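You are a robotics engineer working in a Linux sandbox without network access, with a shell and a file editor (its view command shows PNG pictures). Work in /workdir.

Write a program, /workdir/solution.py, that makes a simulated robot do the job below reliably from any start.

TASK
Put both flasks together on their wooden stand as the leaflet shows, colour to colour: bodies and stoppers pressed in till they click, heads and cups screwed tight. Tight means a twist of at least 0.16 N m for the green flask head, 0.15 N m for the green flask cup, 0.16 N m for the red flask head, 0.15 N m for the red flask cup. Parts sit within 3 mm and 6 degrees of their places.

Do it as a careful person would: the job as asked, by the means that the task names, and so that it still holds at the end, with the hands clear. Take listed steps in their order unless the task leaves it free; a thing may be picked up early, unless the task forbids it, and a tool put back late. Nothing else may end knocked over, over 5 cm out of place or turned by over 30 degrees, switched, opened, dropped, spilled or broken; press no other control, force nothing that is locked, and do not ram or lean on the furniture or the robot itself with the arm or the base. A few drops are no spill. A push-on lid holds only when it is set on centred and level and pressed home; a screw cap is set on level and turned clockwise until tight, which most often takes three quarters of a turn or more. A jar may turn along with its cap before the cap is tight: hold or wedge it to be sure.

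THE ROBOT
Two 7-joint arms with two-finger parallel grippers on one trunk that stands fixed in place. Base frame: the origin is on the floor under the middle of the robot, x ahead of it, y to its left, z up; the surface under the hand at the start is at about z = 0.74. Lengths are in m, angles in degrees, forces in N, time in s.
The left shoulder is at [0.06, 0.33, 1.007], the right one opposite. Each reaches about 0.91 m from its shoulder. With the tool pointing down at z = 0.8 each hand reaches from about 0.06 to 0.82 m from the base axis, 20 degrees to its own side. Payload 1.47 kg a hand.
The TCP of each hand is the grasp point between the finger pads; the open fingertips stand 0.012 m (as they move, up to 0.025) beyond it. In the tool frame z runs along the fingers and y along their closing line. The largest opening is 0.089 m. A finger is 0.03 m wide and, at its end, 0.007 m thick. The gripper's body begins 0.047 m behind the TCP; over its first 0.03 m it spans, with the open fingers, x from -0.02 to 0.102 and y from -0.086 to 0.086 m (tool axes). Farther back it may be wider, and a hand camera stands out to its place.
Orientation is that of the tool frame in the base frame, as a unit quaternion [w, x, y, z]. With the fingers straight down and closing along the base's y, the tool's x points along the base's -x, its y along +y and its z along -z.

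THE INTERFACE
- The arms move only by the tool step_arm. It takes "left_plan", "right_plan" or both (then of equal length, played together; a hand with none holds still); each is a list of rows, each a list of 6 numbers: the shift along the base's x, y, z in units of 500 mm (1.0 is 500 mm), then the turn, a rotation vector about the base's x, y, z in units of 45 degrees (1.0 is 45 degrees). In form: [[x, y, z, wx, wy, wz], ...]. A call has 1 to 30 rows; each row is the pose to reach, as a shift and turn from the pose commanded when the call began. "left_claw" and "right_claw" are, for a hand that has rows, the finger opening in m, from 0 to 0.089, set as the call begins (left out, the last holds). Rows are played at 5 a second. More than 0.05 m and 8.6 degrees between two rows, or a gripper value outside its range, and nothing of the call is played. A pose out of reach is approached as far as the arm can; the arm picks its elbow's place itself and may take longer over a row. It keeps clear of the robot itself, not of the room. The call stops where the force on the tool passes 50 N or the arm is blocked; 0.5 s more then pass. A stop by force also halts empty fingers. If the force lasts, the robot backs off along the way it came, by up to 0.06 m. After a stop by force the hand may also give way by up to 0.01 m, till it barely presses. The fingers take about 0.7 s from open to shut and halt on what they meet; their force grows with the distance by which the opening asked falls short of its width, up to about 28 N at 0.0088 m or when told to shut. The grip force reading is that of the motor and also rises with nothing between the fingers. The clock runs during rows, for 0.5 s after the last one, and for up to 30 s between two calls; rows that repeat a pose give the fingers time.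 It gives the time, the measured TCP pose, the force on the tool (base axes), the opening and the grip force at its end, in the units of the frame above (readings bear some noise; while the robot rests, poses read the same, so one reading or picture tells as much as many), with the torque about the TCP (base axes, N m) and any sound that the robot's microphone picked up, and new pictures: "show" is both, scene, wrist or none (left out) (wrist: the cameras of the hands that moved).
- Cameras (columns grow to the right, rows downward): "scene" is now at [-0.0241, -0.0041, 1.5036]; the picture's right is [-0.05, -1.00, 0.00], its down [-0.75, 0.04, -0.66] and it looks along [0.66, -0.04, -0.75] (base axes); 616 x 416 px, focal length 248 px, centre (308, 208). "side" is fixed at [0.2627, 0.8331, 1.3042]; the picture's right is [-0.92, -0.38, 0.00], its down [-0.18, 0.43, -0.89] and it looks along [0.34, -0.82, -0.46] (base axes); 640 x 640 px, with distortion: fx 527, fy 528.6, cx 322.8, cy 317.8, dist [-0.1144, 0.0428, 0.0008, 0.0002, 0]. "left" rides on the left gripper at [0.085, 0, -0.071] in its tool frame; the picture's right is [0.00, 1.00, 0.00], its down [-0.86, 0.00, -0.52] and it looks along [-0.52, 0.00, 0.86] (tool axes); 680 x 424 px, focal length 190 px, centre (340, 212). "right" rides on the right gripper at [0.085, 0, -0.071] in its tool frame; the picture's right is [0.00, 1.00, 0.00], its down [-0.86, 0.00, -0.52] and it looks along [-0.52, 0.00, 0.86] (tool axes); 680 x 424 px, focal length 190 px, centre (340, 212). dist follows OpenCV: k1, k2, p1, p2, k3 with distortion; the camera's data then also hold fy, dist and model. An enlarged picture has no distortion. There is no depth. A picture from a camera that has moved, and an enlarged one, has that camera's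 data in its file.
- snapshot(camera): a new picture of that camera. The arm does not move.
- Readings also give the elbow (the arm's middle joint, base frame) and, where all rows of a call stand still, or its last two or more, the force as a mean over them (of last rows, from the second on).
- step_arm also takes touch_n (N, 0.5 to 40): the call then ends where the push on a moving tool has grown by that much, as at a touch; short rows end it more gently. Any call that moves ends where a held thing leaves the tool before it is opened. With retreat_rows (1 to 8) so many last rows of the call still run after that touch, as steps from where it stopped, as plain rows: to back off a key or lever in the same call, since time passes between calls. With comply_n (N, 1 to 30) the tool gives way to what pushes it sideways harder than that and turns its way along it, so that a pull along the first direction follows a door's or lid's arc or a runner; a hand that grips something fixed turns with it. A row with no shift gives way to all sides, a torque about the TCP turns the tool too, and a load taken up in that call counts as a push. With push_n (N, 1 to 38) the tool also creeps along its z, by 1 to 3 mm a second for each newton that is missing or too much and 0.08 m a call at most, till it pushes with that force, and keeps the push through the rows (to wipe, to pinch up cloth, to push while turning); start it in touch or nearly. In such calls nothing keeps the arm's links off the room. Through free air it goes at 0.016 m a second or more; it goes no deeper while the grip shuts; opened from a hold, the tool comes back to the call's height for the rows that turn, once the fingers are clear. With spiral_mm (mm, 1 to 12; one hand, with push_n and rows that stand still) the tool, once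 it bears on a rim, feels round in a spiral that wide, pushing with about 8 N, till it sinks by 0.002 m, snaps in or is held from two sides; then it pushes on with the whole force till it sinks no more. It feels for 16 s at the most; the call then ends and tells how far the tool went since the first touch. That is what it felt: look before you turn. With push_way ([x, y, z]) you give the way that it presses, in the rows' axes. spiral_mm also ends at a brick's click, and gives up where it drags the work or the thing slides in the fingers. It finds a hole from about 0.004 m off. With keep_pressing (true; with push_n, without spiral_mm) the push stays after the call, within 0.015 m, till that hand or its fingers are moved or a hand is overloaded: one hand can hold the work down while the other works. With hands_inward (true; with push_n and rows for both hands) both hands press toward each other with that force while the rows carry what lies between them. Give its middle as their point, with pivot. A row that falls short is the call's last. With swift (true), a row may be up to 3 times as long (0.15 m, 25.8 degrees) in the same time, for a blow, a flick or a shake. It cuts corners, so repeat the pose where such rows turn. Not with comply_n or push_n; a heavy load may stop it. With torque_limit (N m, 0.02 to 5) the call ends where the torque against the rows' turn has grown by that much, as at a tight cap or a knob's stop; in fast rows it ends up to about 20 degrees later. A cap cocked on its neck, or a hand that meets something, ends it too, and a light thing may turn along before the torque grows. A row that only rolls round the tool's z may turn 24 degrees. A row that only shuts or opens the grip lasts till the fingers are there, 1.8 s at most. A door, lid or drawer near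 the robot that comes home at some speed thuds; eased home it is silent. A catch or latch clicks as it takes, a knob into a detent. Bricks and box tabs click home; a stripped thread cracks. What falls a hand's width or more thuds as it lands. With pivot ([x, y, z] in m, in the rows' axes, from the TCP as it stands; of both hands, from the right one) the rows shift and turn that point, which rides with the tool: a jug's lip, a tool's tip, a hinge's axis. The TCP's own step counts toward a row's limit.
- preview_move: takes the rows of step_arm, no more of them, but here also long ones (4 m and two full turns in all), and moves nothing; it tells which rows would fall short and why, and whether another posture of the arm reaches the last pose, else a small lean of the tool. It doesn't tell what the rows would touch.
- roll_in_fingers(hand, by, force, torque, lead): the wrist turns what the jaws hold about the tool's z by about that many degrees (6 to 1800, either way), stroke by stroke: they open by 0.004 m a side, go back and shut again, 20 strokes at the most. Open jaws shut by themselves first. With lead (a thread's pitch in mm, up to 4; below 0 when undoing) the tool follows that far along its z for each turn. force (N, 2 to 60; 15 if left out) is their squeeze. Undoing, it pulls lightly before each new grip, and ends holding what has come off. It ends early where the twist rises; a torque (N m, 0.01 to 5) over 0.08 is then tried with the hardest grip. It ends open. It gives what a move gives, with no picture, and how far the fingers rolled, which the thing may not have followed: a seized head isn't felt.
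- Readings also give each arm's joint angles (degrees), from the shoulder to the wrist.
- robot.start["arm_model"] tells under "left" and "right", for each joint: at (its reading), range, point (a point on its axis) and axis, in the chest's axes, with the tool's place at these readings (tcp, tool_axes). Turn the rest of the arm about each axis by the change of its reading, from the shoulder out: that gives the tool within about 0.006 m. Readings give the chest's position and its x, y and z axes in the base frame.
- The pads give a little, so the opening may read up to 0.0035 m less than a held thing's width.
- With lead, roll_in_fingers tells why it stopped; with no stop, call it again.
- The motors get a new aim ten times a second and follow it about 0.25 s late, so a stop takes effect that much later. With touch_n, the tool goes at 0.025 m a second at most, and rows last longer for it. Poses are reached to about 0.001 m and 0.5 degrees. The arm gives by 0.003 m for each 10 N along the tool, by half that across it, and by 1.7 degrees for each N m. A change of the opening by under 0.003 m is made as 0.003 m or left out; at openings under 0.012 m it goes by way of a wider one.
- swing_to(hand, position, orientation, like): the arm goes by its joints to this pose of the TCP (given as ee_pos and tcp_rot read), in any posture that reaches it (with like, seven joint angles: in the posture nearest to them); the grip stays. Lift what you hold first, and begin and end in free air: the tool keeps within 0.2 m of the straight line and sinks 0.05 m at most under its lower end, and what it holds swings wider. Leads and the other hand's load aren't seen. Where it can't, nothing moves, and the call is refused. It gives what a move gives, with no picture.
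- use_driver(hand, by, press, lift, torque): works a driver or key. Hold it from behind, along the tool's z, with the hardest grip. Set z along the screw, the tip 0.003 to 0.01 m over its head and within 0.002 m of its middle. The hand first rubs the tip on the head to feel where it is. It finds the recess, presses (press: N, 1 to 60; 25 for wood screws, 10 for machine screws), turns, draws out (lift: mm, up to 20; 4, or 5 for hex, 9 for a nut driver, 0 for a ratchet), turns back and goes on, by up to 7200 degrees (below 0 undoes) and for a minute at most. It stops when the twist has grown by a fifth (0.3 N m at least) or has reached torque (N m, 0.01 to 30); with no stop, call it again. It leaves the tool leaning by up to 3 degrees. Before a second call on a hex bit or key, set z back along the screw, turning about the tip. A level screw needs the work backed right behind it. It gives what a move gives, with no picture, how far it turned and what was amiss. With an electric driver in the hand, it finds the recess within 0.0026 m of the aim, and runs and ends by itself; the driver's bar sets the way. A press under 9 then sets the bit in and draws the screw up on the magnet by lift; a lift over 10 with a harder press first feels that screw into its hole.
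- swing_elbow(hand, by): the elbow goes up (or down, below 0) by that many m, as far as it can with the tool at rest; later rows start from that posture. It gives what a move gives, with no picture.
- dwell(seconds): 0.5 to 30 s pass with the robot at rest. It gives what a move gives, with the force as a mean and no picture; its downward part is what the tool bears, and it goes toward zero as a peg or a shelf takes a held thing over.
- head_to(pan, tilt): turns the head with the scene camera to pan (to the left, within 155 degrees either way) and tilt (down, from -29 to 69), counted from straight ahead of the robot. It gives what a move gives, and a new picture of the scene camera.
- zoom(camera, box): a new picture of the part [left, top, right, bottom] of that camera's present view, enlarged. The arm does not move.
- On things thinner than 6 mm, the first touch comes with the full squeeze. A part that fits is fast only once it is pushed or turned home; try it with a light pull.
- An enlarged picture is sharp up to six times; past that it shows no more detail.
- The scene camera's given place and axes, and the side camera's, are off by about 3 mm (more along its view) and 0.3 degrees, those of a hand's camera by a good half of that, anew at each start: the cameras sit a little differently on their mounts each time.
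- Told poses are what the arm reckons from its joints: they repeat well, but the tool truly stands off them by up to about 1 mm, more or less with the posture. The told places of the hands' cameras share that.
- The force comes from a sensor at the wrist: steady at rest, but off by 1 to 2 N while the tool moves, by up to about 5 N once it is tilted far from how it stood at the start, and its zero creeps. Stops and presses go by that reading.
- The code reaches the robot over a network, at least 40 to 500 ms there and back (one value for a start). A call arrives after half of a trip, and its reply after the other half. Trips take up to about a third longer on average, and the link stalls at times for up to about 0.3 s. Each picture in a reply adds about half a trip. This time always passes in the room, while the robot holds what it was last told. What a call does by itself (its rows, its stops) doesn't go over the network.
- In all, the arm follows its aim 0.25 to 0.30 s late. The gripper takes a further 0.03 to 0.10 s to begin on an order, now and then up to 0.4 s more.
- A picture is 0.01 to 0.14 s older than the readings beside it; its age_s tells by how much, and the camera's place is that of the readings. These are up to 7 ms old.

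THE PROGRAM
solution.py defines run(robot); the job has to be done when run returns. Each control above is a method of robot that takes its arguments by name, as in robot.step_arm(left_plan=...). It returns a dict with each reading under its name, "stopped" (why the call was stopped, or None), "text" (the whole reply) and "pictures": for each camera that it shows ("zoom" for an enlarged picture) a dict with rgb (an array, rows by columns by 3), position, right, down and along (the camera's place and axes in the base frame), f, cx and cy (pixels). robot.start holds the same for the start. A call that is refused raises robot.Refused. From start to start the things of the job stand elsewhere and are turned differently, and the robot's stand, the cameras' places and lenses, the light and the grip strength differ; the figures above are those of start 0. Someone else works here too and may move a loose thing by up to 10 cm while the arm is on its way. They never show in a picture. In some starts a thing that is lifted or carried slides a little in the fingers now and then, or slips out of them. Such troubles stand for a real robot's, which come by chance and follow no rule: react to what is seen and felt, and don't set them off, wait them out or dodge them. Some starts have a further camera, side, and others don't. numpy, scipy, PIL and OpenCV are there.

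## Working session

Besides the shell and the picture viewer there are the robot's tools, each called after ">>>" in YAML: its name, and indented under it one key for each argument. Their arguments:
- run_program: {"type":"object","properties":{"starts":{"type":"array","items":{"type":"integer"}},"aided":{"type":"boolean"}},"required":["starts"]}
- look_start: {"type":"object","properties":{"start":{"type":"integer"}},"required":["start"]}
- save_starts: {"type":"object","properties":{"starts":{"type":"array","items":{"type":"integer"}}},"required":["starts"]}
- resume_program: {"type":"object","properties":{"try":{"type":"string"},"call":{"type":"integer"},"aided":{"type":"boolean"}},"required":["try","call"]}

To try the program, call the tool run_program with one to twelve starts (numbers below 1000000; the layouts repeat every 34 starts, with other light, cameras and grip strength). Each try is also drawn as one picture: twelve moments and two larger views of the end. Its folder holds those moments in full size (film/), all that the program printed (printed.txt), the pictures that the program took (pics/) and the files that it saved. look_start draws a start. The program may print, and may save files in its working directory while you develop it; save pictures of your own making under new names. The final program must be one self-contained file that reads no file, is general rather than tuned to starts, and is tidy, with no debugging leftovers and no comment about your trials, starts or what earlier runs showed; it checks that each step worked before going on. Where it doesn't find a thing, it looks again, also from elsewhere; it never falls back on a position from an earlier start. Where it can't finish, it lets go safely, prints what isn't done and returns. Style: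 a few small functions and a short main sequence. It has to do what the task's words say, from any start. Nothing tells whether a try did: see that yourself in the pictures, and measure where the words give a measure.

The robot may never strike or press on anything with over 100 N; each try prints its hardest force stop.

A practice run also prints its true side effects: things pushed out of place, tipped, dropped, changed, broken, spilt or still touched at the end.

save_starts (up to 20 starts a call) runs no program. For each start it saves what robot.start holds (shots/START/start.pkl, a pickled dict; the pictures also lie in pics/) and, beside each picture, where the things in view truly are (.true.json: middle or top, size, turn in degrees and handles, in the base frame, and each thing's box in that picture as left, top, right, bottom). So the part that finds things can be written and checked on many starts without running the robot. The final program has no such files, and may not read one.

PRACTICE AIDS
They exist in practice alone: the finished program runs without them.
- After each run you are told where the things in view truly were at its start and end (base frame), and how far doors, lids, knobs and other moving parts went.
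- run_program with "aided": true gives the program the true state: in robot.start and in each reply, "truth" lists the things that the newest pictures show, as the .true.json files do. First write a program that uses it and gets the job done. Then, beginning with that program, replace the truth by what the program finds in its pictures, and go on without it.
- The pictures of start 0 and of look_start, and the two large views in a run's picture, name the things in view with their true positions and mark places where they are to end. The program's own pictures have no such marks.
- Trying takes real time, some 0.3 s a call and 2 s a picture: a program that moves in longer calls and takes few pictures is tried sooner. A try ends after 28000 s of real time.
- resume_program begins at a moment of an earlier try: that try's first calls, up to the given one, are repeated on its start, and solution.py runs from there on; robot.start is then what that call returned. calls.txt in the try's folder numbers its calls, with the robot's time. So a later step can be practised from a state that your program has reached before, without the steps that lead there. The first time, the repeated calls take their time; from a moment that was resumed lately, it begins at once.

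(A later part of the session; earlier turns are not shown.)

```bash
cd /workdir; python3 - <<'E'
import json,glob,pickle
for s in range(34):
    T={}
    for f in glob.glob(f'shots/{s}/pics/*.true.json'):
        for t in json.load(open(f))['things']: T[t['name']]=t
    d=pickle.load(open(f'shots/{s}/start.pkl','rb'))
    print('== start',s,len(T),list(d['pictures']), d['chest position'], d['head pan, tilt'])
    if s<12:
      for n in sorted(T):
        t=T[n]; print('   %-22s'%n,t['centre'],t['size'],t['yaw'],t['tilt'],t['foot_top_z'])
E
cat > solution.py <<'E'
import numpy as np
def run(robot):
    robot.zoom(camera="side", box=[0,210,260,490])
    robot.zoom(camera="side", box=[0,230,130,370])
    robot.zoom(camera="side", box=[100,215,230,355])
    robot.zoom(camera="side", box=[30,340,160,480])
    robot.zoom(camera="side", box=[130,310,260,450])
    robot.zoom(camera="side", box=[150,350,300,500])
    robot.zoom(camera="side", box=[280,240,430,390])
    robot.zoom(camera="side", box=[290,370,410,490])
E
```

```text
== start 0 16 ['scene', 'right', 'left', 'side'] [-0.0001, 0.0001, 1.0069] [-3.1, 48.9]
   flask kit board        [0.603, -0.09, 0.747] [0.8, 0.28, 0.014] -90.0 0 [0.74, 0.754]
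   flask stand            [0.603, -0.09, 0.758] [0.23, 0.104, 0.019] -90.0 0 [0.749, 0.768]
   green carry ring       [0.474, -0.177, 0.753] [0.065, 0.048, 0.009] -163.0 0 [0.749, 0.758]
   green flask body       [0.631, 0.175, 0.773] [0.048, 0.048, 0.124] -76.0 90 [0.749, 0.797]
   green flask boot       [0.475, 0.119, 0.759] [0.054, 0.054, 0.02] -178.0 0 [0.749, 0.769]
   green flask cup        [0.676, -0.482, 0.764] [0.048, 0.048, 0.03] 57.0 0 [0.749, 0.779]
   green flask head       [0.682, 0.271, 0.768] [0.048, 0.048, 0.038] -123.0 0 [0.749, 0.787]
   green spout stopper    [0.61, 0.09, 0.758] [0.022, 0.021, 0.018] 104.0 0 [0.749, 0.767]
   large tea strainer     [0.676, 0.391, 0.762] [0.043, 0.043, 0.044] -140.0 0 [0.74, 0.784]
   red carry ring         [0.463, 0.245, 0.754] [0.071, 0.054, 0.009] -3.0 15 [0.74, 0.768]
   red flask body         [0.7, -0.092, 0.82] [0.054, 0.054, 0.142] -4.0 0 [0.749, 0.891]
   red flask boot         [0.549, -0.356, 0.759] [0.06, 0.06, 0.02] -126.0 0 [0.749, 0.769]
   red flask cup          [0.718, 0.097, 0.764] [0.054, 0.054, 0.03] 119.0 0 [0.749, 0.779]
   red flask head         [0.706, -0.179, 0.768] [0.054, 0.054, 0.038] -25.0 0 [0.749, 0.787]
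   red spout stopper      [0.706, -0.289, 0.758] [0.028, 0.027, 0.018] 31.0 0 [0.749, 0.767]
   small tea strainer     [0.59, -0.255, 0.771] [0.037, 0.037, 0.044] -94.0 0 [0.749, 0.793]
== start 1 16 ['scene', 'right', 'left', 'side'] [0.0002, 0.0001, 1.0069] [5.7, 54.9]
   flask kit board        [0.603, 0.01, 0.747] [0.8, 0.28, 0.014] -90.0 0 [0.74, 0.754]
   flask stand            [0.603, 0.01, 0.758] [0.23, 0.104, 0.019] -90.0 0 [0.749, 0.768]
   green carry ring       [0.362, -0.168, 0.744] [0.065, 0.048, 0.009] -140.0 0 [0.74, 0.749]
   green flask body       [0.698, 0.145, 0.773] [0.048, 0.048, 0.124] -121.0 90 [0.749, 0.797]
   green flask boot       [0.38, 0.185, 0.75] [0.054, 0.054, 0.02] 118.0 0 [0.74, 0.76]
   green flask cup        [0.672, -0.25, 0.764] [0.048, 0.048, 0.03] -90.0 0 [0.749, 0.779]
   green flask head       [0.64, 0.477, 0.759] [0.048, 0.048, 0.038] -100.0 0 [0.74, 0.778]
   green spout stopper    [0.61, 0.388, 0.758] [0.022, 0.021, 0.018] 135.0 0 [0.749, 0.767]
   large tea strainer     [0.695, 0.322, 0.771] [0.043, 0.043, 0.044] -96.0 0 [0.749, 0.793]
   red carry ring         [0.455, 0.291, 0.752] [0.071, 0.054, 0.009] 30.0 13 [0.738, 0.766]
   red flask body         [0.741, -0.051, 0.777] [0.054, 0.054, 0.142] -19.0 82 [0.74, 0.814]
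   red flask boot         [0.512, -0.276, 0.759] [0.06, 0.06, 0.02] -88.0 0 [0.749, 0.769]
   red flask cup          [0.629, 0.182, 0.764] [0.054, 0.054, 0.03] -78.0 0 [0.749, 0.779]
   red flask head         [0.679, -0.348, 0.768] [0.054, 0.054, 0.038] -93.0 0 [0.749, 0.787]
   red spout stopper      [0.575, -0.295, 0.758] [0.028, 0.027, 0.018] 13.0 0 [0.749, 0.767]
   small tea strainer     [0.599, -0.147, 0.771] [0.037, 0.037, 0.044] -83.0 0 [0.749, 0.793]
== start 2 16 ['scene', 'right', 'left', 'side'] [-0.0001, 0.0002, 1.007] [5.2, 51.9]
   flask kit board        [0.603, 0.01, 0.747] [0.8, 0.28, 0.014] -90.0 0 [0.74, 0.754]
   flask stand            [0.603, 0.01, 0.758] [0.23, 0.104, 0.019] -90.0 0 [0.749, 0.768]
   green carry ring       [0.528, -0.294, 0.753] [0.065, 0.048, 0.009] 6.0 0 [0.749, 0.758]
   green flask body       [0.708, 0.235, 0.773] [0.048, 0.048, 0.124] 8.0 90 [0.749, 0.797]
   green flask boot       [0.408, 0.191, 0.75] [0.054, 0.054, 0.02] -147.0 0 [0.74, 0.76]
   green flask cup        [0.715, -0.009, 0.764] [0.048, 0.048, 0.03] 167.0 0 [0.749, 0.779]
   green flask head       [0.707, 0.393, 0.768] [0.048, 0.048, 0.038] 159.0 0 [0.749, 0.787]
   green spout stopper    [0.728, 0.313, 0.758] [0.022, 0.021, 0.018] 145.0 0 [0.749, 0.767]
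   large tea strainer     [0.667, 0.306, 0.771] [0.043, 0.043, 0.044] 14.0 0 [0.749, 0.793]
   red carry ring         [0.456, 0.36, 0.751] [0.071, 0.054, 0.009] 128.0 19 [0.733, 0.77]
   red flask body         [0.619, -0.17, 0.776] [0.054, 0.054, 0.142] 125.0 90 [0.749, 0.803]
   red flask boot         [0.428, -0.099, 0.75] [0.06, 0.06, 0.02] -146.0 0 [0.74, 0.76]
   red flask cup          [0.591, 0.269, 0.764] [0.054, 0.054, 0.03] -25.0 0 [0.749, 0.779]
   red flask head         [0.681, -0.278, 0.768] [0.054, 0.054, 0.038] -13.0 0 [0.749, 0.787]
   red spout stopper      [0.713, -0.092, 0.758] [0.028, 0.027, 0.018] -112.0 0 [0.749, 0.767]
   small tea strainer     [0.663, -0.349, 0.771] [0.037, 0.037, 0.044] -14.0 0 [0.749, 0.793]
== start 3 16 ['scene', 'right', 'left', 'side'] [-0.0001, -0.0, 1.0068] [-3.6, 49.4]
   flask kit board        [0.653, -0.09, 0.747] [0.8, 0.28, 0.014] -90.0 0 [0.74, 0.754]
   flask stand            [0.653, -0.09, 0.758] [0.23, 0.104, 0.019] -90.0 0 [0.749, 0.768]
   green carry ring       [0.609, -0.489, 0.754] [0.065, 0.048, 0.009] 138.0 19 [0.737, 0.772]
   green flask body       [0.651, 0.318, 0.772] [0.048, 0.048, 0.124] 89.0 82 [0.74, 0.805]
   green flask boot       [0.509, -0.17, 0.758] [0.054, 0.054, 0.02] 99.0 20 [0.738, 0.778]
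   green flask cup        [0.68, -0.364, 0.764] [0.048, 0.048, 0.03] 138.0 0 [0.749, 0.779]
   green flask head       [0.656, 0.157, 0.768] [0.048, 0.048, 0.038] 101.0 0 [0.749, 0.787]
   green spout stopper    [0.807, 0.222, 0.75] [0.022, 0.021, 0.018] -105.0 57 [0.733, 0.767]
   large tea strainer     [0.736, 0.236, 0.771] [0.043, 0.043, 0.044] -35.0 0 [0.749, 0.793]
   red carry ring         [0.532, 0.284, 0.753] [0.071, 0.054, 0.009] -125.0 0 [0.749, 0.758]
   red flask body         [0.776, -0.358, 0.776] [0.054, 0.054, 0.142] 174.0 90 [0.749, 0.803]
   red flask boot         [0.508, -0.253, 0.758] [0.06, 0.06, 0.02] -24.0 17 [0.737, 0.779]
   red flask cup          [0.653, 0.085, 0.764] [0.054, 0.054, 0.03] -90.0 0 [0.749, 0.779]
   red flask head         [0.8, -0.187, 0.767] [0.054, 0.054, 0.038] -177.0 19 [0.74, 0.794]
   red spout stopper      [0.725, -0.455, 0.758] [0.028, 0.027, 0.018] 58.0 0 [0.749, 0.767]
   small tea strainer     [0.656, -0.261, 0.771] [0.037, 0.037, 0.044] -41.0 0 [0.749, 0.793]
== start 4 16 ['scene', 'right', 'left', 'side'] [-0.0001, -0.0, 1.0071] [-10.7, 51.2]
   flask kit board        [0.603, -0.09, 0.747] [0.8, 0.28, 0.014] -90.0 0 [0.74, 0.754]
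   flask stand            [0.603, -0.09, 0.758] [0.23, 0.104, 0.019] -90.0 0 [0.749, 0.768]
   green carry ring       [0.475, -0.275, 0.753] [0.065, 0.048, 0.009] -122.0 0 [0.749, 0.758]
   green flask body       [0.682, 0.109, 0.773] [0.048, 0.048, 0.124] -83.0 90 [0.749, 0.797]
   green flask boot       [0.405, -0.146, 0.75] [0.054, 0.054, 0.02] -176.0 0 [0.74, 0.76]
   green flask cup        [0.715, -0.119, 0.764] [0.048, 0.048, 0.03] 77.0 0 [0.749, 0.779]
   green flask head       [0.591, 0.196, 0.768] [0.048, 0.048, 0.038] -147.0 0 [0.749, 0.787]
   green spout stopper    [0.692, 0.021, 0.758] [0.022, 0.021, 0.018] -170.0 0 [0.749, 0.767]
   large tea strainer     [0.699, 0.286, 0.771] [0.043, 0.043, 0.044] -106.0 0 [0.749, 0.793]
   red carry ring         [0.463, 0.183, 0.754] [0.071, 0.054, 0.009] -4.0 15 [0.74, 0.768]
   red flask body         [0.697, -0.433, 0.776] [0.054, 0.054, 0.142] -42.0 90 [0.749, 0.803]
   red flask boot         [0.511, -0.489, 0.759] [0.06, 0.06, 0.02] -32.0 0 [0.749, 0.769]
   red flask cup          [0.603, 0.085, 0.764] [0.054, 0.054, 0.03] -90.0 0 [0.749, 0.779]
   red flask head         [0.593, -0.393, 0.768] [0.054, 0.054, 0.038] -116.0 0 [0.749, 0.787]
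   red spout stopper      [0.738, -0.25, 0.758] [0.028, 0.027, 0.018] 51.0 0 [0.749, 0.767]
   small tea strainer     [0.714, -0.355, 0.771] [0.037, 0.037, 0.044] -24.0 0 [0.749, 0.793]
== start 5 16 ['scene', 'right', 'left', 'side'] [-0.0, -0.0, 1.0072] [-2.3, 53.1]
   flask kit board        [0.603, -0.04, 0.747] [0.8, 0.28, 0.014] -90.0 0 [0.74, 0.754]
   flask stand            [0.603, -0.04, 0.758] [0.23, 0.104, 0.019] -90.0 0 [0.749, 0.768]
   green carry ring       [0.473, -0.389, 0.753] [0.065, 0.048, 0.009] -77.0 0 [0.749, 0.758]
   green flask body       [0.702, 0.456, 0.764] [0.048, 0.048, 0.124] -121.0 90 [0.73, 0.798]
   green flask boot       [0.487, 0.105, 0.759] [0.054, 0.054, 0.02] -44.0 0 [0.749, 0.769]
   green flask cup        [0.729, -0.38, 0.764] [0.048, 0.048, 0.03] -29.0 0 [0.749, 0.779]
   green flask head       [0.603, 0.223, 0.768] [0.048, 0.048, 0.038] -90.0 0 [0.749, 0.787]
   green spout stopper    [0.666, 0.14, 0.758] [0.022, 0.021, 0.018] 39.0 0 [0.749, 0.767]
   large tea strainer     [0.727, 0.197, 0.771] [0.043, 0.043, 0.044] 16.0 0 [0.749, 0.793]
   red carry ring         [0.364, 0.212, 0.744] [0.071, 0.054, 0.009] 118.0 0 [0.74, 0.749]
   red flask body         [0.733, -0.102, 0.776] [0.054, 0.054, 0.142] 83.0 90 [0.749, 0.803]
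   red flask boot         [0.407, -0.099, 0.75] [0.06, 0.06, 0.02] -138.0 0 [0.74, 0.76]
   red flask cup          [0.603, 0.135, 0.764] [0.054, 0.054, 0.03] -90.0 0 [0.749, 0.779]
   red flask head         [0.567, -0.394, 0.768] [0.054, 0.054, 0.038] 80.0 0 [0.749, 0.787]
   red spout stopper      [0.696, -0.285, 0.758] [0.028, 0.027, 0.018] -65.0 0 [0.749, 0.767]
   small tea strainer     [0.654, -0.374, 0.771] [0.037, 0.037, 0.044] 30.0 0 [0.749, 0.793]
== start 6 16 ['scene', 'right', 'left', 'side'] [0.0, -0.0, 1.0069] [-1.4, 52.7]
   flask kit board        [0.603, -0.04, 0.747] [0.8, 0.28, 0.014] -90.0 0 [0.74, 0.754]
   flask stand            [0.603, -0.04, 0.758] [0.23, 0.104, 0.019] -90.0 0 [0.749, 0.768]
   green carry ring       [0.51, -0.241, 0.753] [0.065, 0.048, 0.009] 80.0 0 [0.749, 0.758]
   green flask body       [0.726, 0.076, 0.773] [0.048, 0.048, 0.124] 104.0 90 [0.749, 0.797]
   green flask boot       [0.472, 0.124, 0.759] [0.054, 0.054, 0.02] -149.0 0 [0.749, 0.769]
   green flask cup        [0.659, -0.238, 0.764] [0.048, 0.048, 0.03] -3.0 0 [0.749, 0.779]
   green flask head       [0.725, 0.302, 0.768] [0.048, 0.048, 0.038] -41.0 0 [0.749, 0.787]
   green spout stopper    [0.682, 0.386, 0.749] [0.022, 0.021, 0.018] 30.0 0 [0.74, 0.758]
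   large tea strainer     [0.671, 0.206, 0.771] [0.043, 0.043, 0.044] -123.0 0 [0.749, 0.793]
   red carry ring         [0.482, 0.217, 0.753] [0.071, 0.054, 0.009] 148.0 0 [0.749, 0.758]
   red flask body         [0.742, -0.221, 0.776] [0.054, 0.054, 0.142] 62.0 90 [0.749, 0.803]
   red flask boot         [0.399, -0.093, 0.75] [0.06, 0.06, 0.02] 27.0 0 [0.74, 0.76]
   red flask cup          [0.603, 0.135, 0.764] [0.054, 0.054, 0.03] -90.0 0 [0.749, 0.779]
   red flask head         [0.703, -0.417, 0.768] [0.054, 0.054, 0.038] -103.0 0 [0.749, 0.787]
   red spout stopper      [0.735, -0.041, 0.758] [0.028, 0.027, 0.018] 110.0 0 [0.749, 0.767]
   small tea strainer     [0.623, -0.415, 0.771] [0.037, 0.037, 0.044] 88.0 0 [0.749, 0.793]
== start 7 16 ['scene', 'right', 'left', 'side'] [-0.0001, -0.0001, 1.0069] [-6.6, 51.2]
   flask kit board        [0.603, -0.09, 0.747] [0.8, 0.28, 0.014] -90.0 0 [0.74, 0.754]
   flask stand            [0.603, -0.09, 0.758] [0.23, 0.104, 0.019] -90.0 0 [0.749, 0.768]
   green carry ring       [0.462, -0.399, 0.753] [0.065, 0.048, 0.009] 125.0 0 [0.749, 0.758]
   green flask body       [0.693, 0.085, 0.811] [0.048, 0.048, 0.124] -90.0 0 [0.749, 0.873]
   green flask boot       [0.456, 0.081, 0.757] [0.054, 0.054, 0.02] 60.0 18 [0.736, 0.778]
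   green flask cup        [0.636, -0.357, 0.764] [0.048, 0.048, 0.03] -72.0 0 [0.749, 0.779]
   green flask head       [0.599, 0.209, 0.768] [0.048, 0.048, 0.038] -2.0 0 [0.749, 0.787]
   green spout stopper    [0.673, 0.138, 0.758] [0.022, 0.021, 0.018] 32.0 0 [0.749, 0.767]
   large tea strainer     [0.666, 0.195, 0.771] [0.043, 0.043, 0.044] 102.0 0 [0.749, 0.793]
   red carry ring         [0.533, 0.329, 0.749] [0.071, 0.054, 0.009] 95.0 13 [0.737, 0.762]
   red flask body         [0.745, -0.146, 0.775] [0.054, 0.054, 0.142] -59.0 91 [0.743, 0.808]
   red flask boot         [0.45, -0.202, 0.756] [0.06, 0.06, 0.02] -55.0 13 [0.737, 0.775]
   red flask cup          [0.603, 0.085, 0.764] [0.054, 0.054, 0.03] -90.0 0 [0.749, 0.779]
   red flask head         [0.715, -0.459, 0.768] [0.054, 0.054, 0.038] 179.0 0 [0.749, 0.787]
   red spout stopper      [0.632, -0.276, 0.758] [0.028, 0.027, 0.018] 33.0 0 [0.749, 0.767]
   small tea strainer     [0.731, -0.378, 0.771] [0.037, 0.037, 0.044] -78.0 0 [0.749, 0.793]
== start 8 16 ['scene', 'right', 'left', 'side'] [-0.0001, -0.0, 1.0071] [-1.6, 52.2]
   flask kit board        [0.603, 0.01, 0.747] [0.8, 0.28, 0.014] -90.0 0 [0.74, 0.754]
   flask stand            [0.603, 0.01, 0.758] [0.23, 0.104, 0.019] -90.0 0 [0.749, 0.768]
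   green carry ring       [0.482, -0.282, 0.753] [0.065, 0.048, 0.009] -178.0 0 [0.749, 0.758]
   green flask body       [0.715, 0.229, 0.773] [0.048, 0.048, 0.124] -63.0 90 [0.749, 0.797]
   green flask boot       [0.468, 0.139, 0.759] [0.054, 0.054, 0.02] -81.0 0 [0.749, 0.769]
   green flask cup        [0.669, -0.383, 0.764] [0.048, 0.048, 0.03] -66.0 0 [0.749, 0.779]
   green flask head       [0.634, 0.261, 0.768] [0.048, 0.048, 0.038] -177.0 0 [0.749, 0.787]
   green spout stopper    [0.637, 0.378, 0.758] [0.022, 0.021, 0.018] 156.0 0 [0.749, 0.767]
   large tea strainer     [0.726, 0.341, 0.771] [0.043, 0.043, 0.044] 93.0 0 [0.749, 0.793]
   red carry ring         [0.483, 0.28, 0.753] [0.071, 0.054, 0.009] 26.0 0 [0.749, 0.758]
   red flask body         [0.722, -0.234, 0.776] [0.054, 0.054, 0.142] 71.0 90 [0.749, 0.803]
   red flask boot         [0.4, -0.053, 0.75] [0.06, 0.06, 0.02] 159.0 0 [0.74, 0.76]
   red flask cup          [0.609, 0.176, 0.764] [0.054, 0.054, 0.03] 52.0 0 [0.749, 0.779]
   red flask head         [0.61, -0.23, 0.768] [0.054, 0.054, 0.038] 23.0 0 [0.749, 0.787]
   red spout stopper      [0.636, -0.143, 0.758] [0.028, 0.027, 0.018] -81.0 0 [0.749, 0.767]
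   small tea strainer     [0.573, -0.369, 0.771] [0.037, 0.037, 0.044] -163.0 0 [0.749, 0.793]
== start 9 16 ['scene', 'right', 'left', 'side'] [0.0001, 0.0, 1.0071] [1.6, 48.7]
   flask kit board        [0.603, 0.06, 0.747] [0.8, 0.28, 0.014] -90.0 0 [0.74, 0.754]
   flask stand            [0.603, 0.06, 0.758] [0.23, 0.104, 0.019] -90.0 0 [0.749, 0.768]
   green carry ring       [0.387, -0.149, 0.744] [0.065, 0.048, 0.009] 118.0 0 [0.74, 0.749]
   green flask body       [0.726, 0.252, 0.773] [0.048, 0.048, 0.124] -162.0 90 [0.749, 0.797]
   green flask boot       [0.468, 0.203, 0.759] [0.054, 0.054, 0.02] 176.0 0 [0.749, 0.769]
   green flask cup        [0.741, -0.13, 0.764] [0.048, 0.048, 0.03] -144.0 0 [0.749, 0.779]
   green flask head       [0.68, 0.45, 0.768] [0.048, 0.048, 0.038] -13.0 0 [0.749, 0.787]
   green spout stopper    [0.63, 0.36, 0.758] [0.022, 0.021, 0.018] -161.0 0 [0.749, 0.767]
   large tea strainer     [0.715, 0.172, 0.771] [0.043, 0.043, 0.044] -67.0 0 [0.749, 0.793]
   red carry ring         [0.555, 0.315, 0.753] [0.071, 0.054, 0.009] -161.0 0 [0.749, 0.758]
   red flask body         [0.717, -0.03, 0.776] [0.054, 0.054, 0.142] 165.0 90 [0.749, 0.803]
   red flask boot         [0.456, 0.001, 0.757] [0.06, 0.06, 0.02] -98.0 16 [0.738, 0.777]
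   red flask cup          [0.634, 0.224, 0.764] [0.054, 0.054, 0.03] 147.0 0 [0.749, 0.779]
   red flask head         [0.742, -0.245, 0.768] [0.054, 0.054, 0.038] 108.0 0 [0.749, 0.787]
   red spout stopper      [0.717, -0.313, 0.758] [0.028, 0.027, 0.018] 30.0 0 [0.749, 0.767]
   small tea strainer     [0.627, -0.382, 0.757] [0.037, 0.037, 0.044] -175.0 84 [0.728, 0.785]
== start 10 16 ['scene', 'right', 'left', 'side'] [0.0001, 0.0002, 1.0071] [-2.9, 55.0]
   flask kit board        [0.603, -0.04, 0.747] [0.8, 0.28, 0.014] -90.0 0 [0.74, 0.754]
   flask stand            [0.603, -0.04, 0.758] [0.23, 0.104, 0.019] -90.0 0 [0.749, 0.768]
   green carry ring       [0.484, -0.096, 0.753] [0.065, 0.048, 0.009] 51.0 0 [0.749, 0.758]
   green flask body       [0.676, 0.322, 0.773] [0.048, 0.048, 0.124] -50.0 90 [0.749, 0.797]
   green flask boot       [0.457, 0.187, 0.758] [0.054, 0.054, 0.02] -135.0 19 [0.736, 0.779]
   green flask cup        [0.662, -0.28, 0.764] [0.048, 0.048, 0.03] -77.0 0 [0.749, 0.779]
   green flask head       [0.603, 0.223, 0.768] [0.048, 0.048, 0.038] -90.0 0 [0.749, 0.787]
   green spout stopper    [0.584, 0.342, 0.758] [0.022, 0.021, 0.018] 4.0 0 [0.749, 0.767]
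   large tea strainer     [0.695, 0.149, 0.771] [0.043, 0.043, 0.044] 21.0 0 [0.749, 0.793]
   red carry ring         [0.508, 0.332, 0.753] [0.071, 0.054, 0.009] -122.0 0 [0.749, 0.758]
   red flask body         [0.709, -0.006, 0.776] [0.054, 0.054, 0.142] -148.0 90 [0.749, 0.803]
   red flask boot         [0.301, -0.104, 0.75] [0.06, 0.06, 0.02] 139.0 0 [0.74, 0.76]
   red flask cup          [0.603, 0.135, 0.764] [0.054, 0.054, 0.03] -90.0 0 [0.749, 0.779]
   red flask head         [0.685, -0.388, 0.768] [0.054, 0.054, 0.038] -153.0 0 [0.749, 0.787]
   red spout stopper      [0.699, -0.117, 0.758] [0.028, 0.027, 0.018] 29.0 0 [0.749, 0.767]
   small tea strainer     [0.603, -0.391, 0.771] [0.037, 0.037, 0.044] -90.0 0 [0.749, 0.793]
== start 11 16 ['scene', 'right', 'left', 'side'] [0.0001, 0.0002, 1.0069] [0.3, 51.8]
   flask kit board        [0.653, 0.01, 0.747] [0.8, 0.28, 0.014] -90.0 0 [0.74, 0.754]
   flask stand            [0.653, 0.01, 0.758] [0.23, 0.104, 0.019] -90.0 0 [0.749, 0.768]
   green carry ring       [0.534, -0.193, 0.753] [0.065, 0.048, 0.009] 36.0 0 [0.749, 0.758]
   green flask body       [0.758, 0.245, 0.773] [0.048, 0.048, 0.124] -139.0 90 [0.749, 0.797]
   green flask boot       [0.401, 0.193, 0.75] [0.054, 0.054, 0.02] -147.0 0 [0.74, 0.76]
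   green flask cup        [0.763, -0.054, 0.764] [0.048, 0.048, 0.03] 87.0 0 [0.749, 0.779]
   green flask head       [0.675, 0.296, 0.768] [0.048, 0.048, 0.038] 25.0 0 [0.749, 0.787]
   green spout stopper    [0.682, 0.487, 0.749] [0.022, 0.021, 0.018] -128.0 0 [0.74, 0.758]
   large tea strainer     [0.723, 0.374, 0.771] [0.043, 0.043, 0.044] -62.0 0 [0.749, 0.793]
   red carry ring         [0.54, 0.425, 0.751] [0.071, 0.054, 0.009] -53.0 11 [0.738, 0.763]
   red flask body         [0.758, -0.223, 0.776] [0.054, 0.054, 0.142] 87.0 90 [0.749, 0.803]
   red flask boot         [0.449, -0.096, 0.75] [0.06, 0.06, 0.02] -136.0 0 [0.74, 0.76]
   red flask cup          [0.655, 0.214, 0.764] [0.054, 0.054, 0.03] -130.0 0 [0.749, 0.779]
   red flask head         [0.705, -0.386, 0.768] [0.054, 0.054, 0.038] -172.0 0 [0.749, 0.787]
   red spout stopper      [0.687, -0.194, 0.758] [0.028, 0.027, 0.018] -89.0 0 [0.749, 0.767]
   small tea strainer     [0.783, -0.328, 0.771] [0.037, 0.037, 0.044] 18.0 0 [0.749, 0.793]
== start 12 16 ['scene', 'right', 'left', 'side'] [-0.0, -0.0, 1.007] [-1.7, 52.9]
== start 13 16 ['scene', 'right', 'left', 'side'] [-0.0, 0.0002, 1.0069] [4.6, 54.7]
== start 14 16 ['scene', 'right', 'left', 'side'] [0.0, -0.0, 1.0072] [-9.8, 51.7]
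== start 15 16 ['scene', 'right', 'left', 'side'] [-0.0001, -0.0, 1.007] [8.1, 48.7]
== start 16 16 ['scene', 'right', 'left', 'side'] [0.0001, -0.0002, 1.0071] [-12.9, 51.7]
== start 17 16 ['scene', 'right', 'left', 'side'] [-0.0001, -0.0001, 1.0069] [5.8, 52.0]
== start 18 16 ['scene', 'right', 'left', 'side'] [-0.0001, -0.0, 1.007] [-1.0, 53.9]
== start 19 16 ['scene', 'right', 'left', 'side'] [-0.0, -0.0, 1.0069] [2.9, 50.6]
== start 20 16 ['scene', 'right', 'left', 'side'] [0.0002, 0.0, 1.007] [1.2, 50.7]
== start 21 16 ['scene', 'right', 'left', 'side'] [-0.0002, 0.0001, 1.0068] [-8.4, 53.3]
== start 22 16 ['scene', 'right', 'left', 'side'] [0.0002, -0.0, 1.007] [2.1, 51.2]
== start 23 16 ['scene', 'right', 'left', 'side'] [0.0001, -0.0, 1.0071] [1.5, 55.6]
== start 24 16 ['scene', 'right', 'left', 'side'] [-0.0, -0.0001, 1.0071] [5.8, 51.4]
== start 25 16 ['scene', 'right', 'left', 'side'] [-0.0001, -0.0001, 1.0068] [-3.9, 53.1]
== start 26 16 ['scene', 'right', 'left', 'side'] [-0.0002, -0.0001, 1.0069] [1.5, 53.8]
== start 27 16 ['scene', 'right', 'left', 'side'] [0.0, 0.0001, 1.0069] [-0.9, 49.5]
== start 28 16 ['scene', 'right', 'left', 'side'] [0.0001, 0.0, 1.007] [-3.0, 50.5]
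== start 29 16 ['scene', 'right', 'left', 'side'] [-0.0, -0.0001, 1.0069] [-10.2, 49.1]
== start 30 16 ['scene', 'right', 'left', 'side'] [0.0, -0.0, 1.0069] [1.8, 52.0]
== start 31 16 ['scene', 'right', 'left', 'side'] [-0.0001, 0.0001, 1.0071] [0.8, 53.5]
== start 32 16 ['scene', 'right', 'left', 'side'] [0.0, 0.0001, 1.0071] [-10.6, 51.5]
== start 33 16 ['scene', 'right', 'left', 'side'] [0.0, 0.0, 1.0071] [-4.2, 50.9]
```

>>> run_program:
  starts: [0]

```text
start 0: the program ran to its end; ended at 2 s after 8 calls; force stops 0; side effects: none; picture: runs/004_start0/film.png
truly, at the start (base frame, m): green flask boot middle [0.475, 0.119, 0.759], turned -178.0 degrees; green carry ring middle [0.474, -0.177, 0.753], turned -163.0 degrees; small tea strainer middle [0.59, -0.255, 0.771], turned -94.0 degrees; red flask boot middle [0.549, -0.356, 0.759], turned -126.0 degrees; red carry ring middle [0.463, 0.245, 0.754], turned -3.0 degrees; large tea strainer middle [0.676, 0.391, 0.762], turned -140.0 degrees; green flask body middle [0.631, 0.175, 0.773], turned -76.0 degrees; green flask head middle [0.682, 0.271, 0.768], turned -123.0 degrees; green spout stopper middle [0.61, 0.09, 0.758], turned 104.0 degrees; green flask cup middle [0.676, -0.482, 0.764], turned 57.0 degrees; red flask body middle [0.7, -0.092, 0.82], turned -4.0 degrees; red flask head middle [0.706, -0.179, 0.768], turned -25.0 degrees; red spout stopper middle [0.706, -0.289, 0.758], turned 31.0 degrees; red flask cup middle [0.718, 0.097, 0.764], turned 119.0 degrees; flask stand middle [0.603, -0.09, 0.758], turned -90.0 degrees; flask kit board middle [0.603, -0.09, 0.747], turned -90.0 degrees
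truly, at the end (base frame, m): green flask boot middle [0.475, 0.119, 0.759], turned -178.0 degrees; green carry ring middle [0.474, -0.177, 0.753], turned -163.0 degrees; small tea strainer middle [0.59, -0.255, 0.771], turned -94.0 degrees; red flask boot middle [0.549, -0.356, 0.759], turned -126.0 degrees; red carry ring middle [0.463, 0.245, 0.754], turned -3.0 degrees; large tea strainer middle [0.676, 0.391, 0.762], turned -140.0 degrees; green flask body middle [0.631, 0.175, 0.773], turned -76.0 degrees; green flask head middle [0.682, 0.271, 0.768], turned -123.0 degrees; green spout stopper middle [0.61, 0.09, 0.758], turned 104.0 degrees; green flask cup middle [0.676, -0.482, 0.764], turned 57.0 degrees; red flask body middle [0.7, -0.092, 0.82], turned -4.0 degrees; red flask head middle [0.706, -0.179, 0.768], turned -25.0 degrees; red spout stopper middle [0.706, -0.289, 0.758], turned 31.0 degrees; red flask cup middle [0.718, 0.097, 0.764], turned 119.0 degrees; flask stand middle [0.603, -0.09, 0.758], turned -90.0 degrees; flask kit board middle [0.603, -0.09, 0.747], turned -90.0 degrees
```

```bash
cd /workdir; ls -R runs/004_start0 | head -50; cat runs/004_start0/calls.txt; python3 -c "
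from PIL import Image; import glob
for f in sorted(glob.glob('runs/004_start0/pics/*.png')): print(f, Image.open(f).size)"
```

```text
runs/004_start0:
calls.txt
film
film.png
pics
printed.txt
solution.py

runs/004_start0/film:
00_0s.png
01_0s.png
02_0s.png
03_0s.png
04_0s.png
05_0s.png
06_2s.png
07_2s.png
08_2s.png
09_2s.png
10_2s.png
11_2s.png

runs/004_start0/pics:
000_left.json
000_left.png
000_right.json
000_right.png
000_scene.json
000_scene.png
000_side.json
000_side.png
001_zoom.json
001_zoom.png
002_zoom.json
002_zoom.png
003_zoom.json
003_zoom.png
004_zoom.json
004_zoom.png
005_zoom.json
005_zoom.png
006_zoom.json
006_zoom.png
007_zoom.json
007_zoom.png
008_zoom.json
008_zoom.png
1 0.1 s zoom
2 0.4 s zoom
3 0.6 s zoom
4 0.8 s zoom
5 1.1 s zoom
6 1.3 s zoom
7 1.5 s zoom
8 1.7 s zoom
runs/004_start0/pics/000_left.png (680, 424)
runs/004_start0/pics/000_right.png (680, 424)
runs/004_start0/pics/000_scene.png (616, 416)
runs/004_start0/pics/000_side.png (640, 640)
runs/004_start0/pics/001_zoom.png (640, 640)
runs/004_start0/pics/002_zoom.png (640, 640)
runs/004_start0/pics/003_zoom.png (640, 640)
runs/004_start0/pics/004_zoom.png (640, 640)
runs/004_start0/pics/005_zoom.png (640, 640)
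runs/004_start0/pics/006_zoom.png (640, 640)
runs/004_start0/pics/007_zoom.png (640, 640)
runs/004_start0/pics/008_zoom.png (640, 640)
```

View /workdir/runs/004_start0/pics/001_zoom.png

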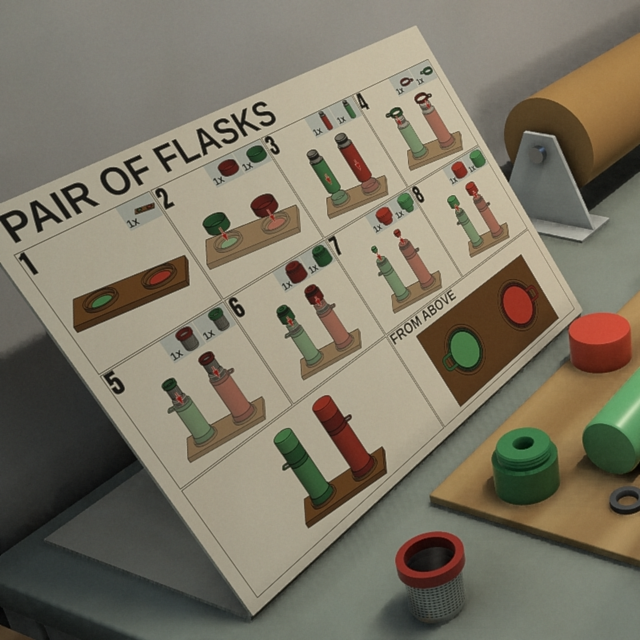

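View /workdir/runs/004_start0/pics/006_zoom.png

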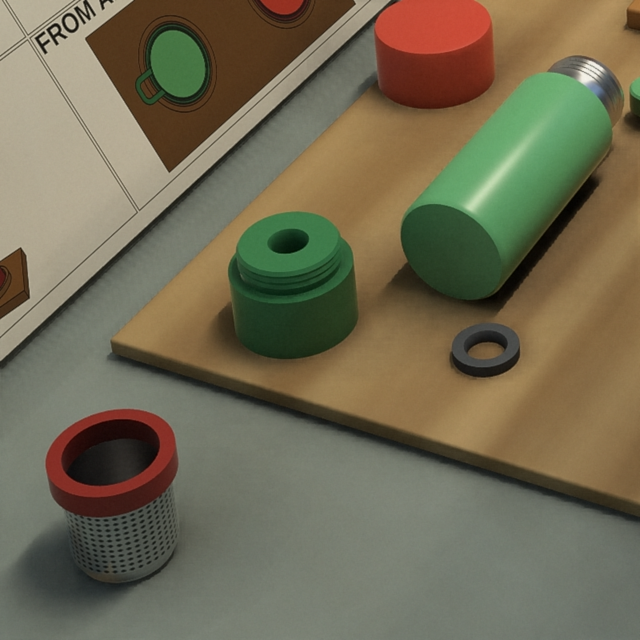

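View /workdir/runs/004_start0/pics/007_zoom.png

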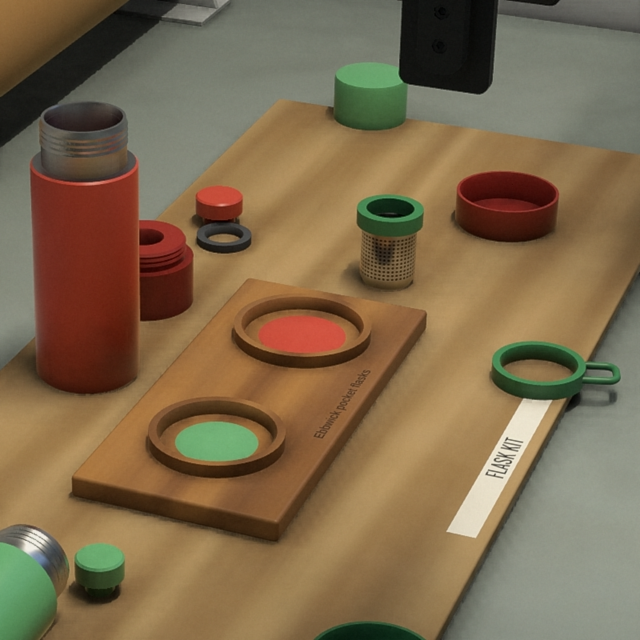

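View /workdir/runs/004_start0/film.png

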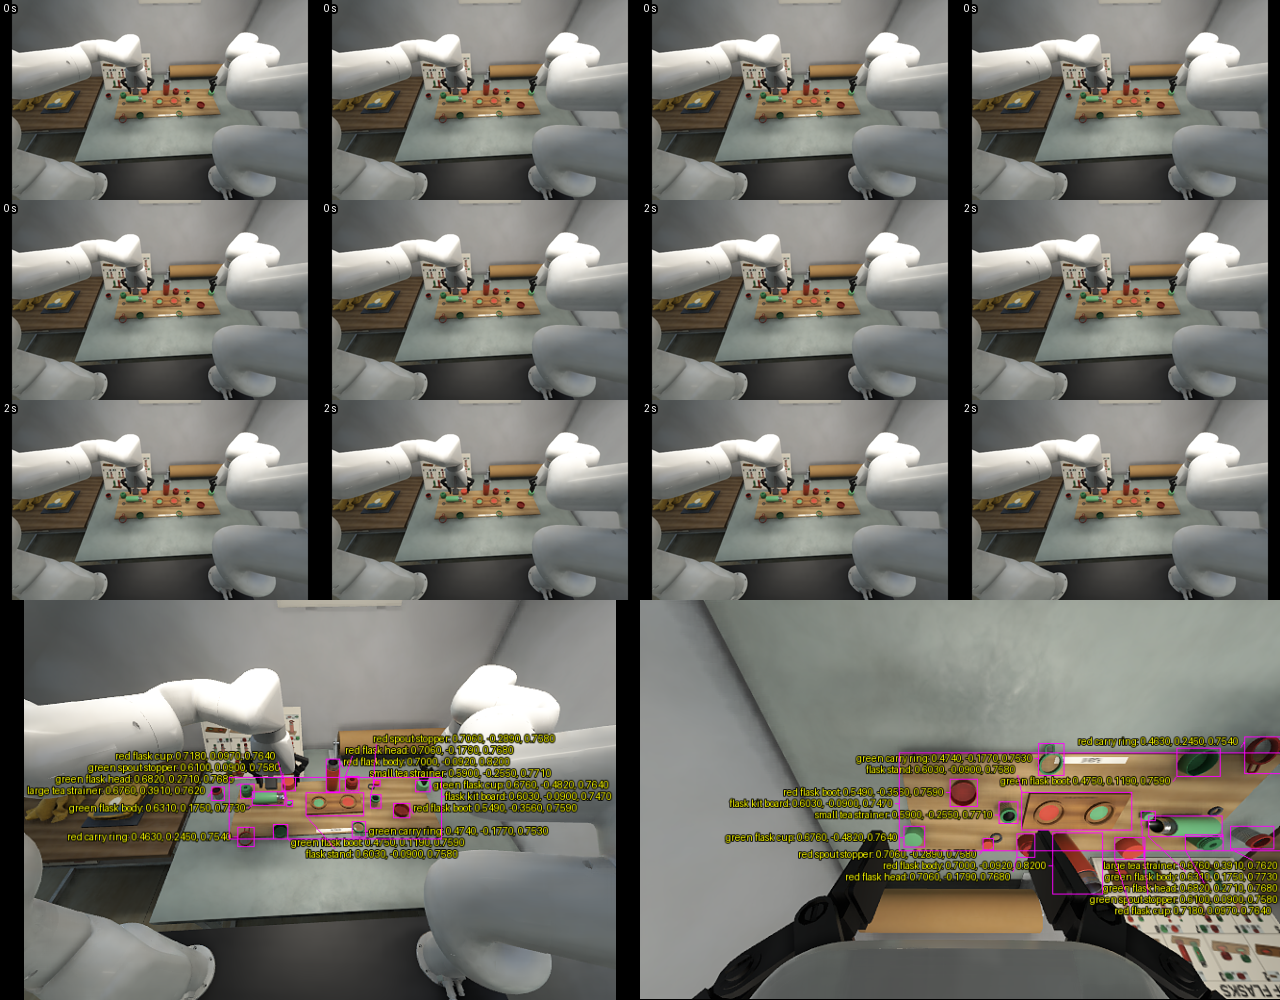

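```bash
cd /workdir; python3 - <<'E'
from PIL import Image
import numpy as np
ims=[Image.open(f'shots/{s}/pics/000_side.png').resize((400,400)) for s in range(34)]
for k in range(0,34,12):
    M=Image.new('RGB',(1600,1200))
    for i,im in enumerate(ims[k:k+12]): M.paste(im,((i%4)*400,(i//4)*400))
    M.save(f'pics/sides_{k}.png')
E
cat > solution.py <<'E'
import numpy as np
def run(robot):
    r=robot.step_arm(left_plan=[[-0.02*i,0.05*i,0.01*i,0,0,0] for i in range(1,9)])
    r=robot.head_to(pan=15,tilt=38)
    robot.zoom(camera="scene", box=[248,140,408,280])
    robot.zoom(camera="side", box=[0,230,130,370])
    robot.zoom(camera="side", box=[100,215,230,355])
    robot.zoom(camera="side", box=[30,340,160,480])
    robot.zoom(camera="side", box=[130,310,260,450])
E
```

```text
(no output)
```

>>> run_program:
  starts: [0]

```text
start 0: the program ran to its end; ended at 5 s after 7 calls; force stops 0; side effects: none; picture: runs/005_start0/film.png
truly, at the start (base frame, m): green flask boot middle [0.475, 0.119, 0.759], turned -178.0 degrees; green carry ring middle [0.474, -0.177, 0.753], turned -163.0 degrees; small tea strainer middle [0.59, -0.255, 0.771], turned -94.0 degrees; red flask boot middle [0.549, -0.356, 0.759], turned -126.0 degrees; red carry ring middle [0.463, 0.245, 0.754], turned -3.0 degrees; large tea strainer middle [0.676, 0.391, 0.762], turned -140.0 degrees; green flask body middle [0.631, 0.175, 0.773], turned -76.0 degrees; green flask head middle [0.682, 0.271, 0.768], turned -123.0 degrees; green spout stopper middle [0.61, 0.09, 0.758], turned 104.0 degrees; green flask cup middle [0.676, -0.482, 0.764], turned 57.0 degrees; red flask body middle [0.7, -0.092, 0.82], turned -4.0 degrees; red flask head middle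 [0.706, -0.179, 0.768], turned -25.0 degrees; red spout stopper middle [0.706, -0.289, 0.758], turned 31.0 degrees; red flask cup middle [0.718, 0.097, 0.764], turned 119.0 degrees; flask stand middle [0.603, -0.09, 0.758], turned -90.0 degrees; flask kit board middle [0.603, -0.09, 0.747], turned -90.0 degrees
truly, at the end (base frame, m): green flask boot middle [0.475, 0.119, 0.759], turned -178.0 degrees; green carry ring middle [0.474, -0.177, 0.753], turned -163.0 degrees; small tea strainer middle [0.59, -0.255, 0.771], turned -94.0 degrees; red flask boot middle [0.549, -0.356, 0.759], turned -126.0 degrees; red carry ring middle [0.463, 0.245, 0.754], turned -3.0 degrees; large tea strainer middle [0.676, 0.391, 0.762], turned -140.0 degrees; green flask body middle [0.631, 0.175, 0.773], turned -76.0 degrees; green flask head middle [0.682, 0.271, 0.768], turned -123.0 degrees; green spout stopper middle [0.61, 0.09, 0.758], turned 104.0 degrees; green flask cup middle [0.676, -0.482, 0.764], turned 57.0 degrees; red flask body middle [0.7, -0.092, 0.82], turned -4.0 degrees; red flask head middle [0.706, -0.179, 0.768], turned -25.0 degrees; red spout stopper middle [0.706, -0.289, 0.758], turned 31.0 degrees; red flask cup middle [0.718, 0.097, 0.764], turned 119.0 degrees; flask stand middle [0.603, -0.09, 0.758], turned -90.0 degrees; flask kit board middle [0.603, -0.09, 0.747], turned -90.0 degrees
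```

View /workdir/pics/sides_0.png

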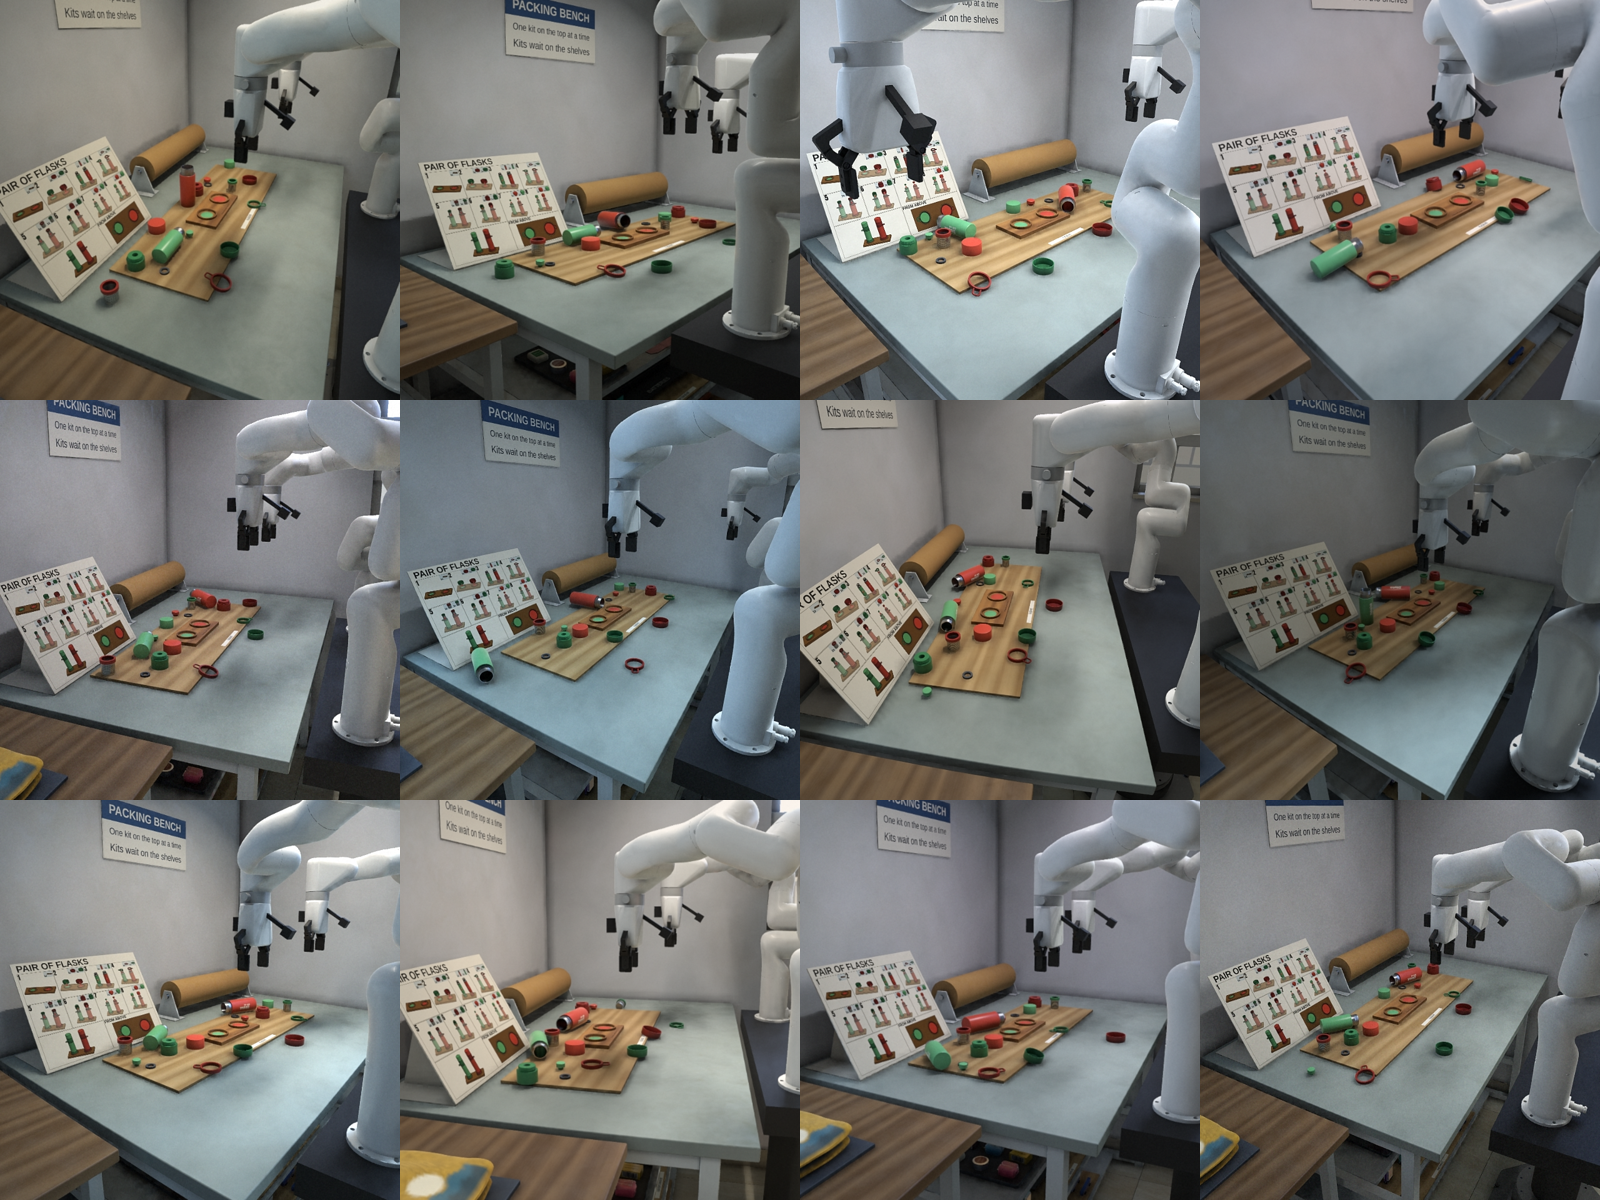

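```bash
cd /workdir; mkdir -p dev; cat > dev/truth.py <<'E'
import json,glob,pickle
def truth(s):
    T={}
    for f in glob.glob(f'/workdir/shots/{s}/pics/*.true.json'):
        for t in json.load(open(f))['things']: T[t['name']]=t
    return T
E
python3 - <<'E'
import sys; sys.path.insert(0,'dev')
from truth import truth
import numpy as np
A=[truth(s) for s in range(34)]
for n in sorted(A[0]):
    C=np.array([a[n]['centre'] for a in A])
    print('%-22s'%n,C.min(0),C.max(0), 'sizes',set(tuple(a[n]['size']) for a in A))
    print('     tilts',[(s,a[n]['tilt']) for s,a in enumerate(A) if a[n]['tilt']!=(90 if 'body' in n else 0)])
for s,a in enumerate(A):
    print(s,a['flask stand']['centre'],a['flask stand']['yaw'],a['flask kit board']['centre'],a['flask kit board']['yaw'],'| G',a['green flask body']['centre'],a['green flask body']['yaw'],a['green flask body']['tilt'],'| R',a['red flask body']['centre'],a['red flask body']['yaw'],a['red flask body']['tilt'])
E
```

```text
Traceback (most recent call last):
  File "<stdin>", line 6, in <module>
KeyError: 'flask kit board'
```

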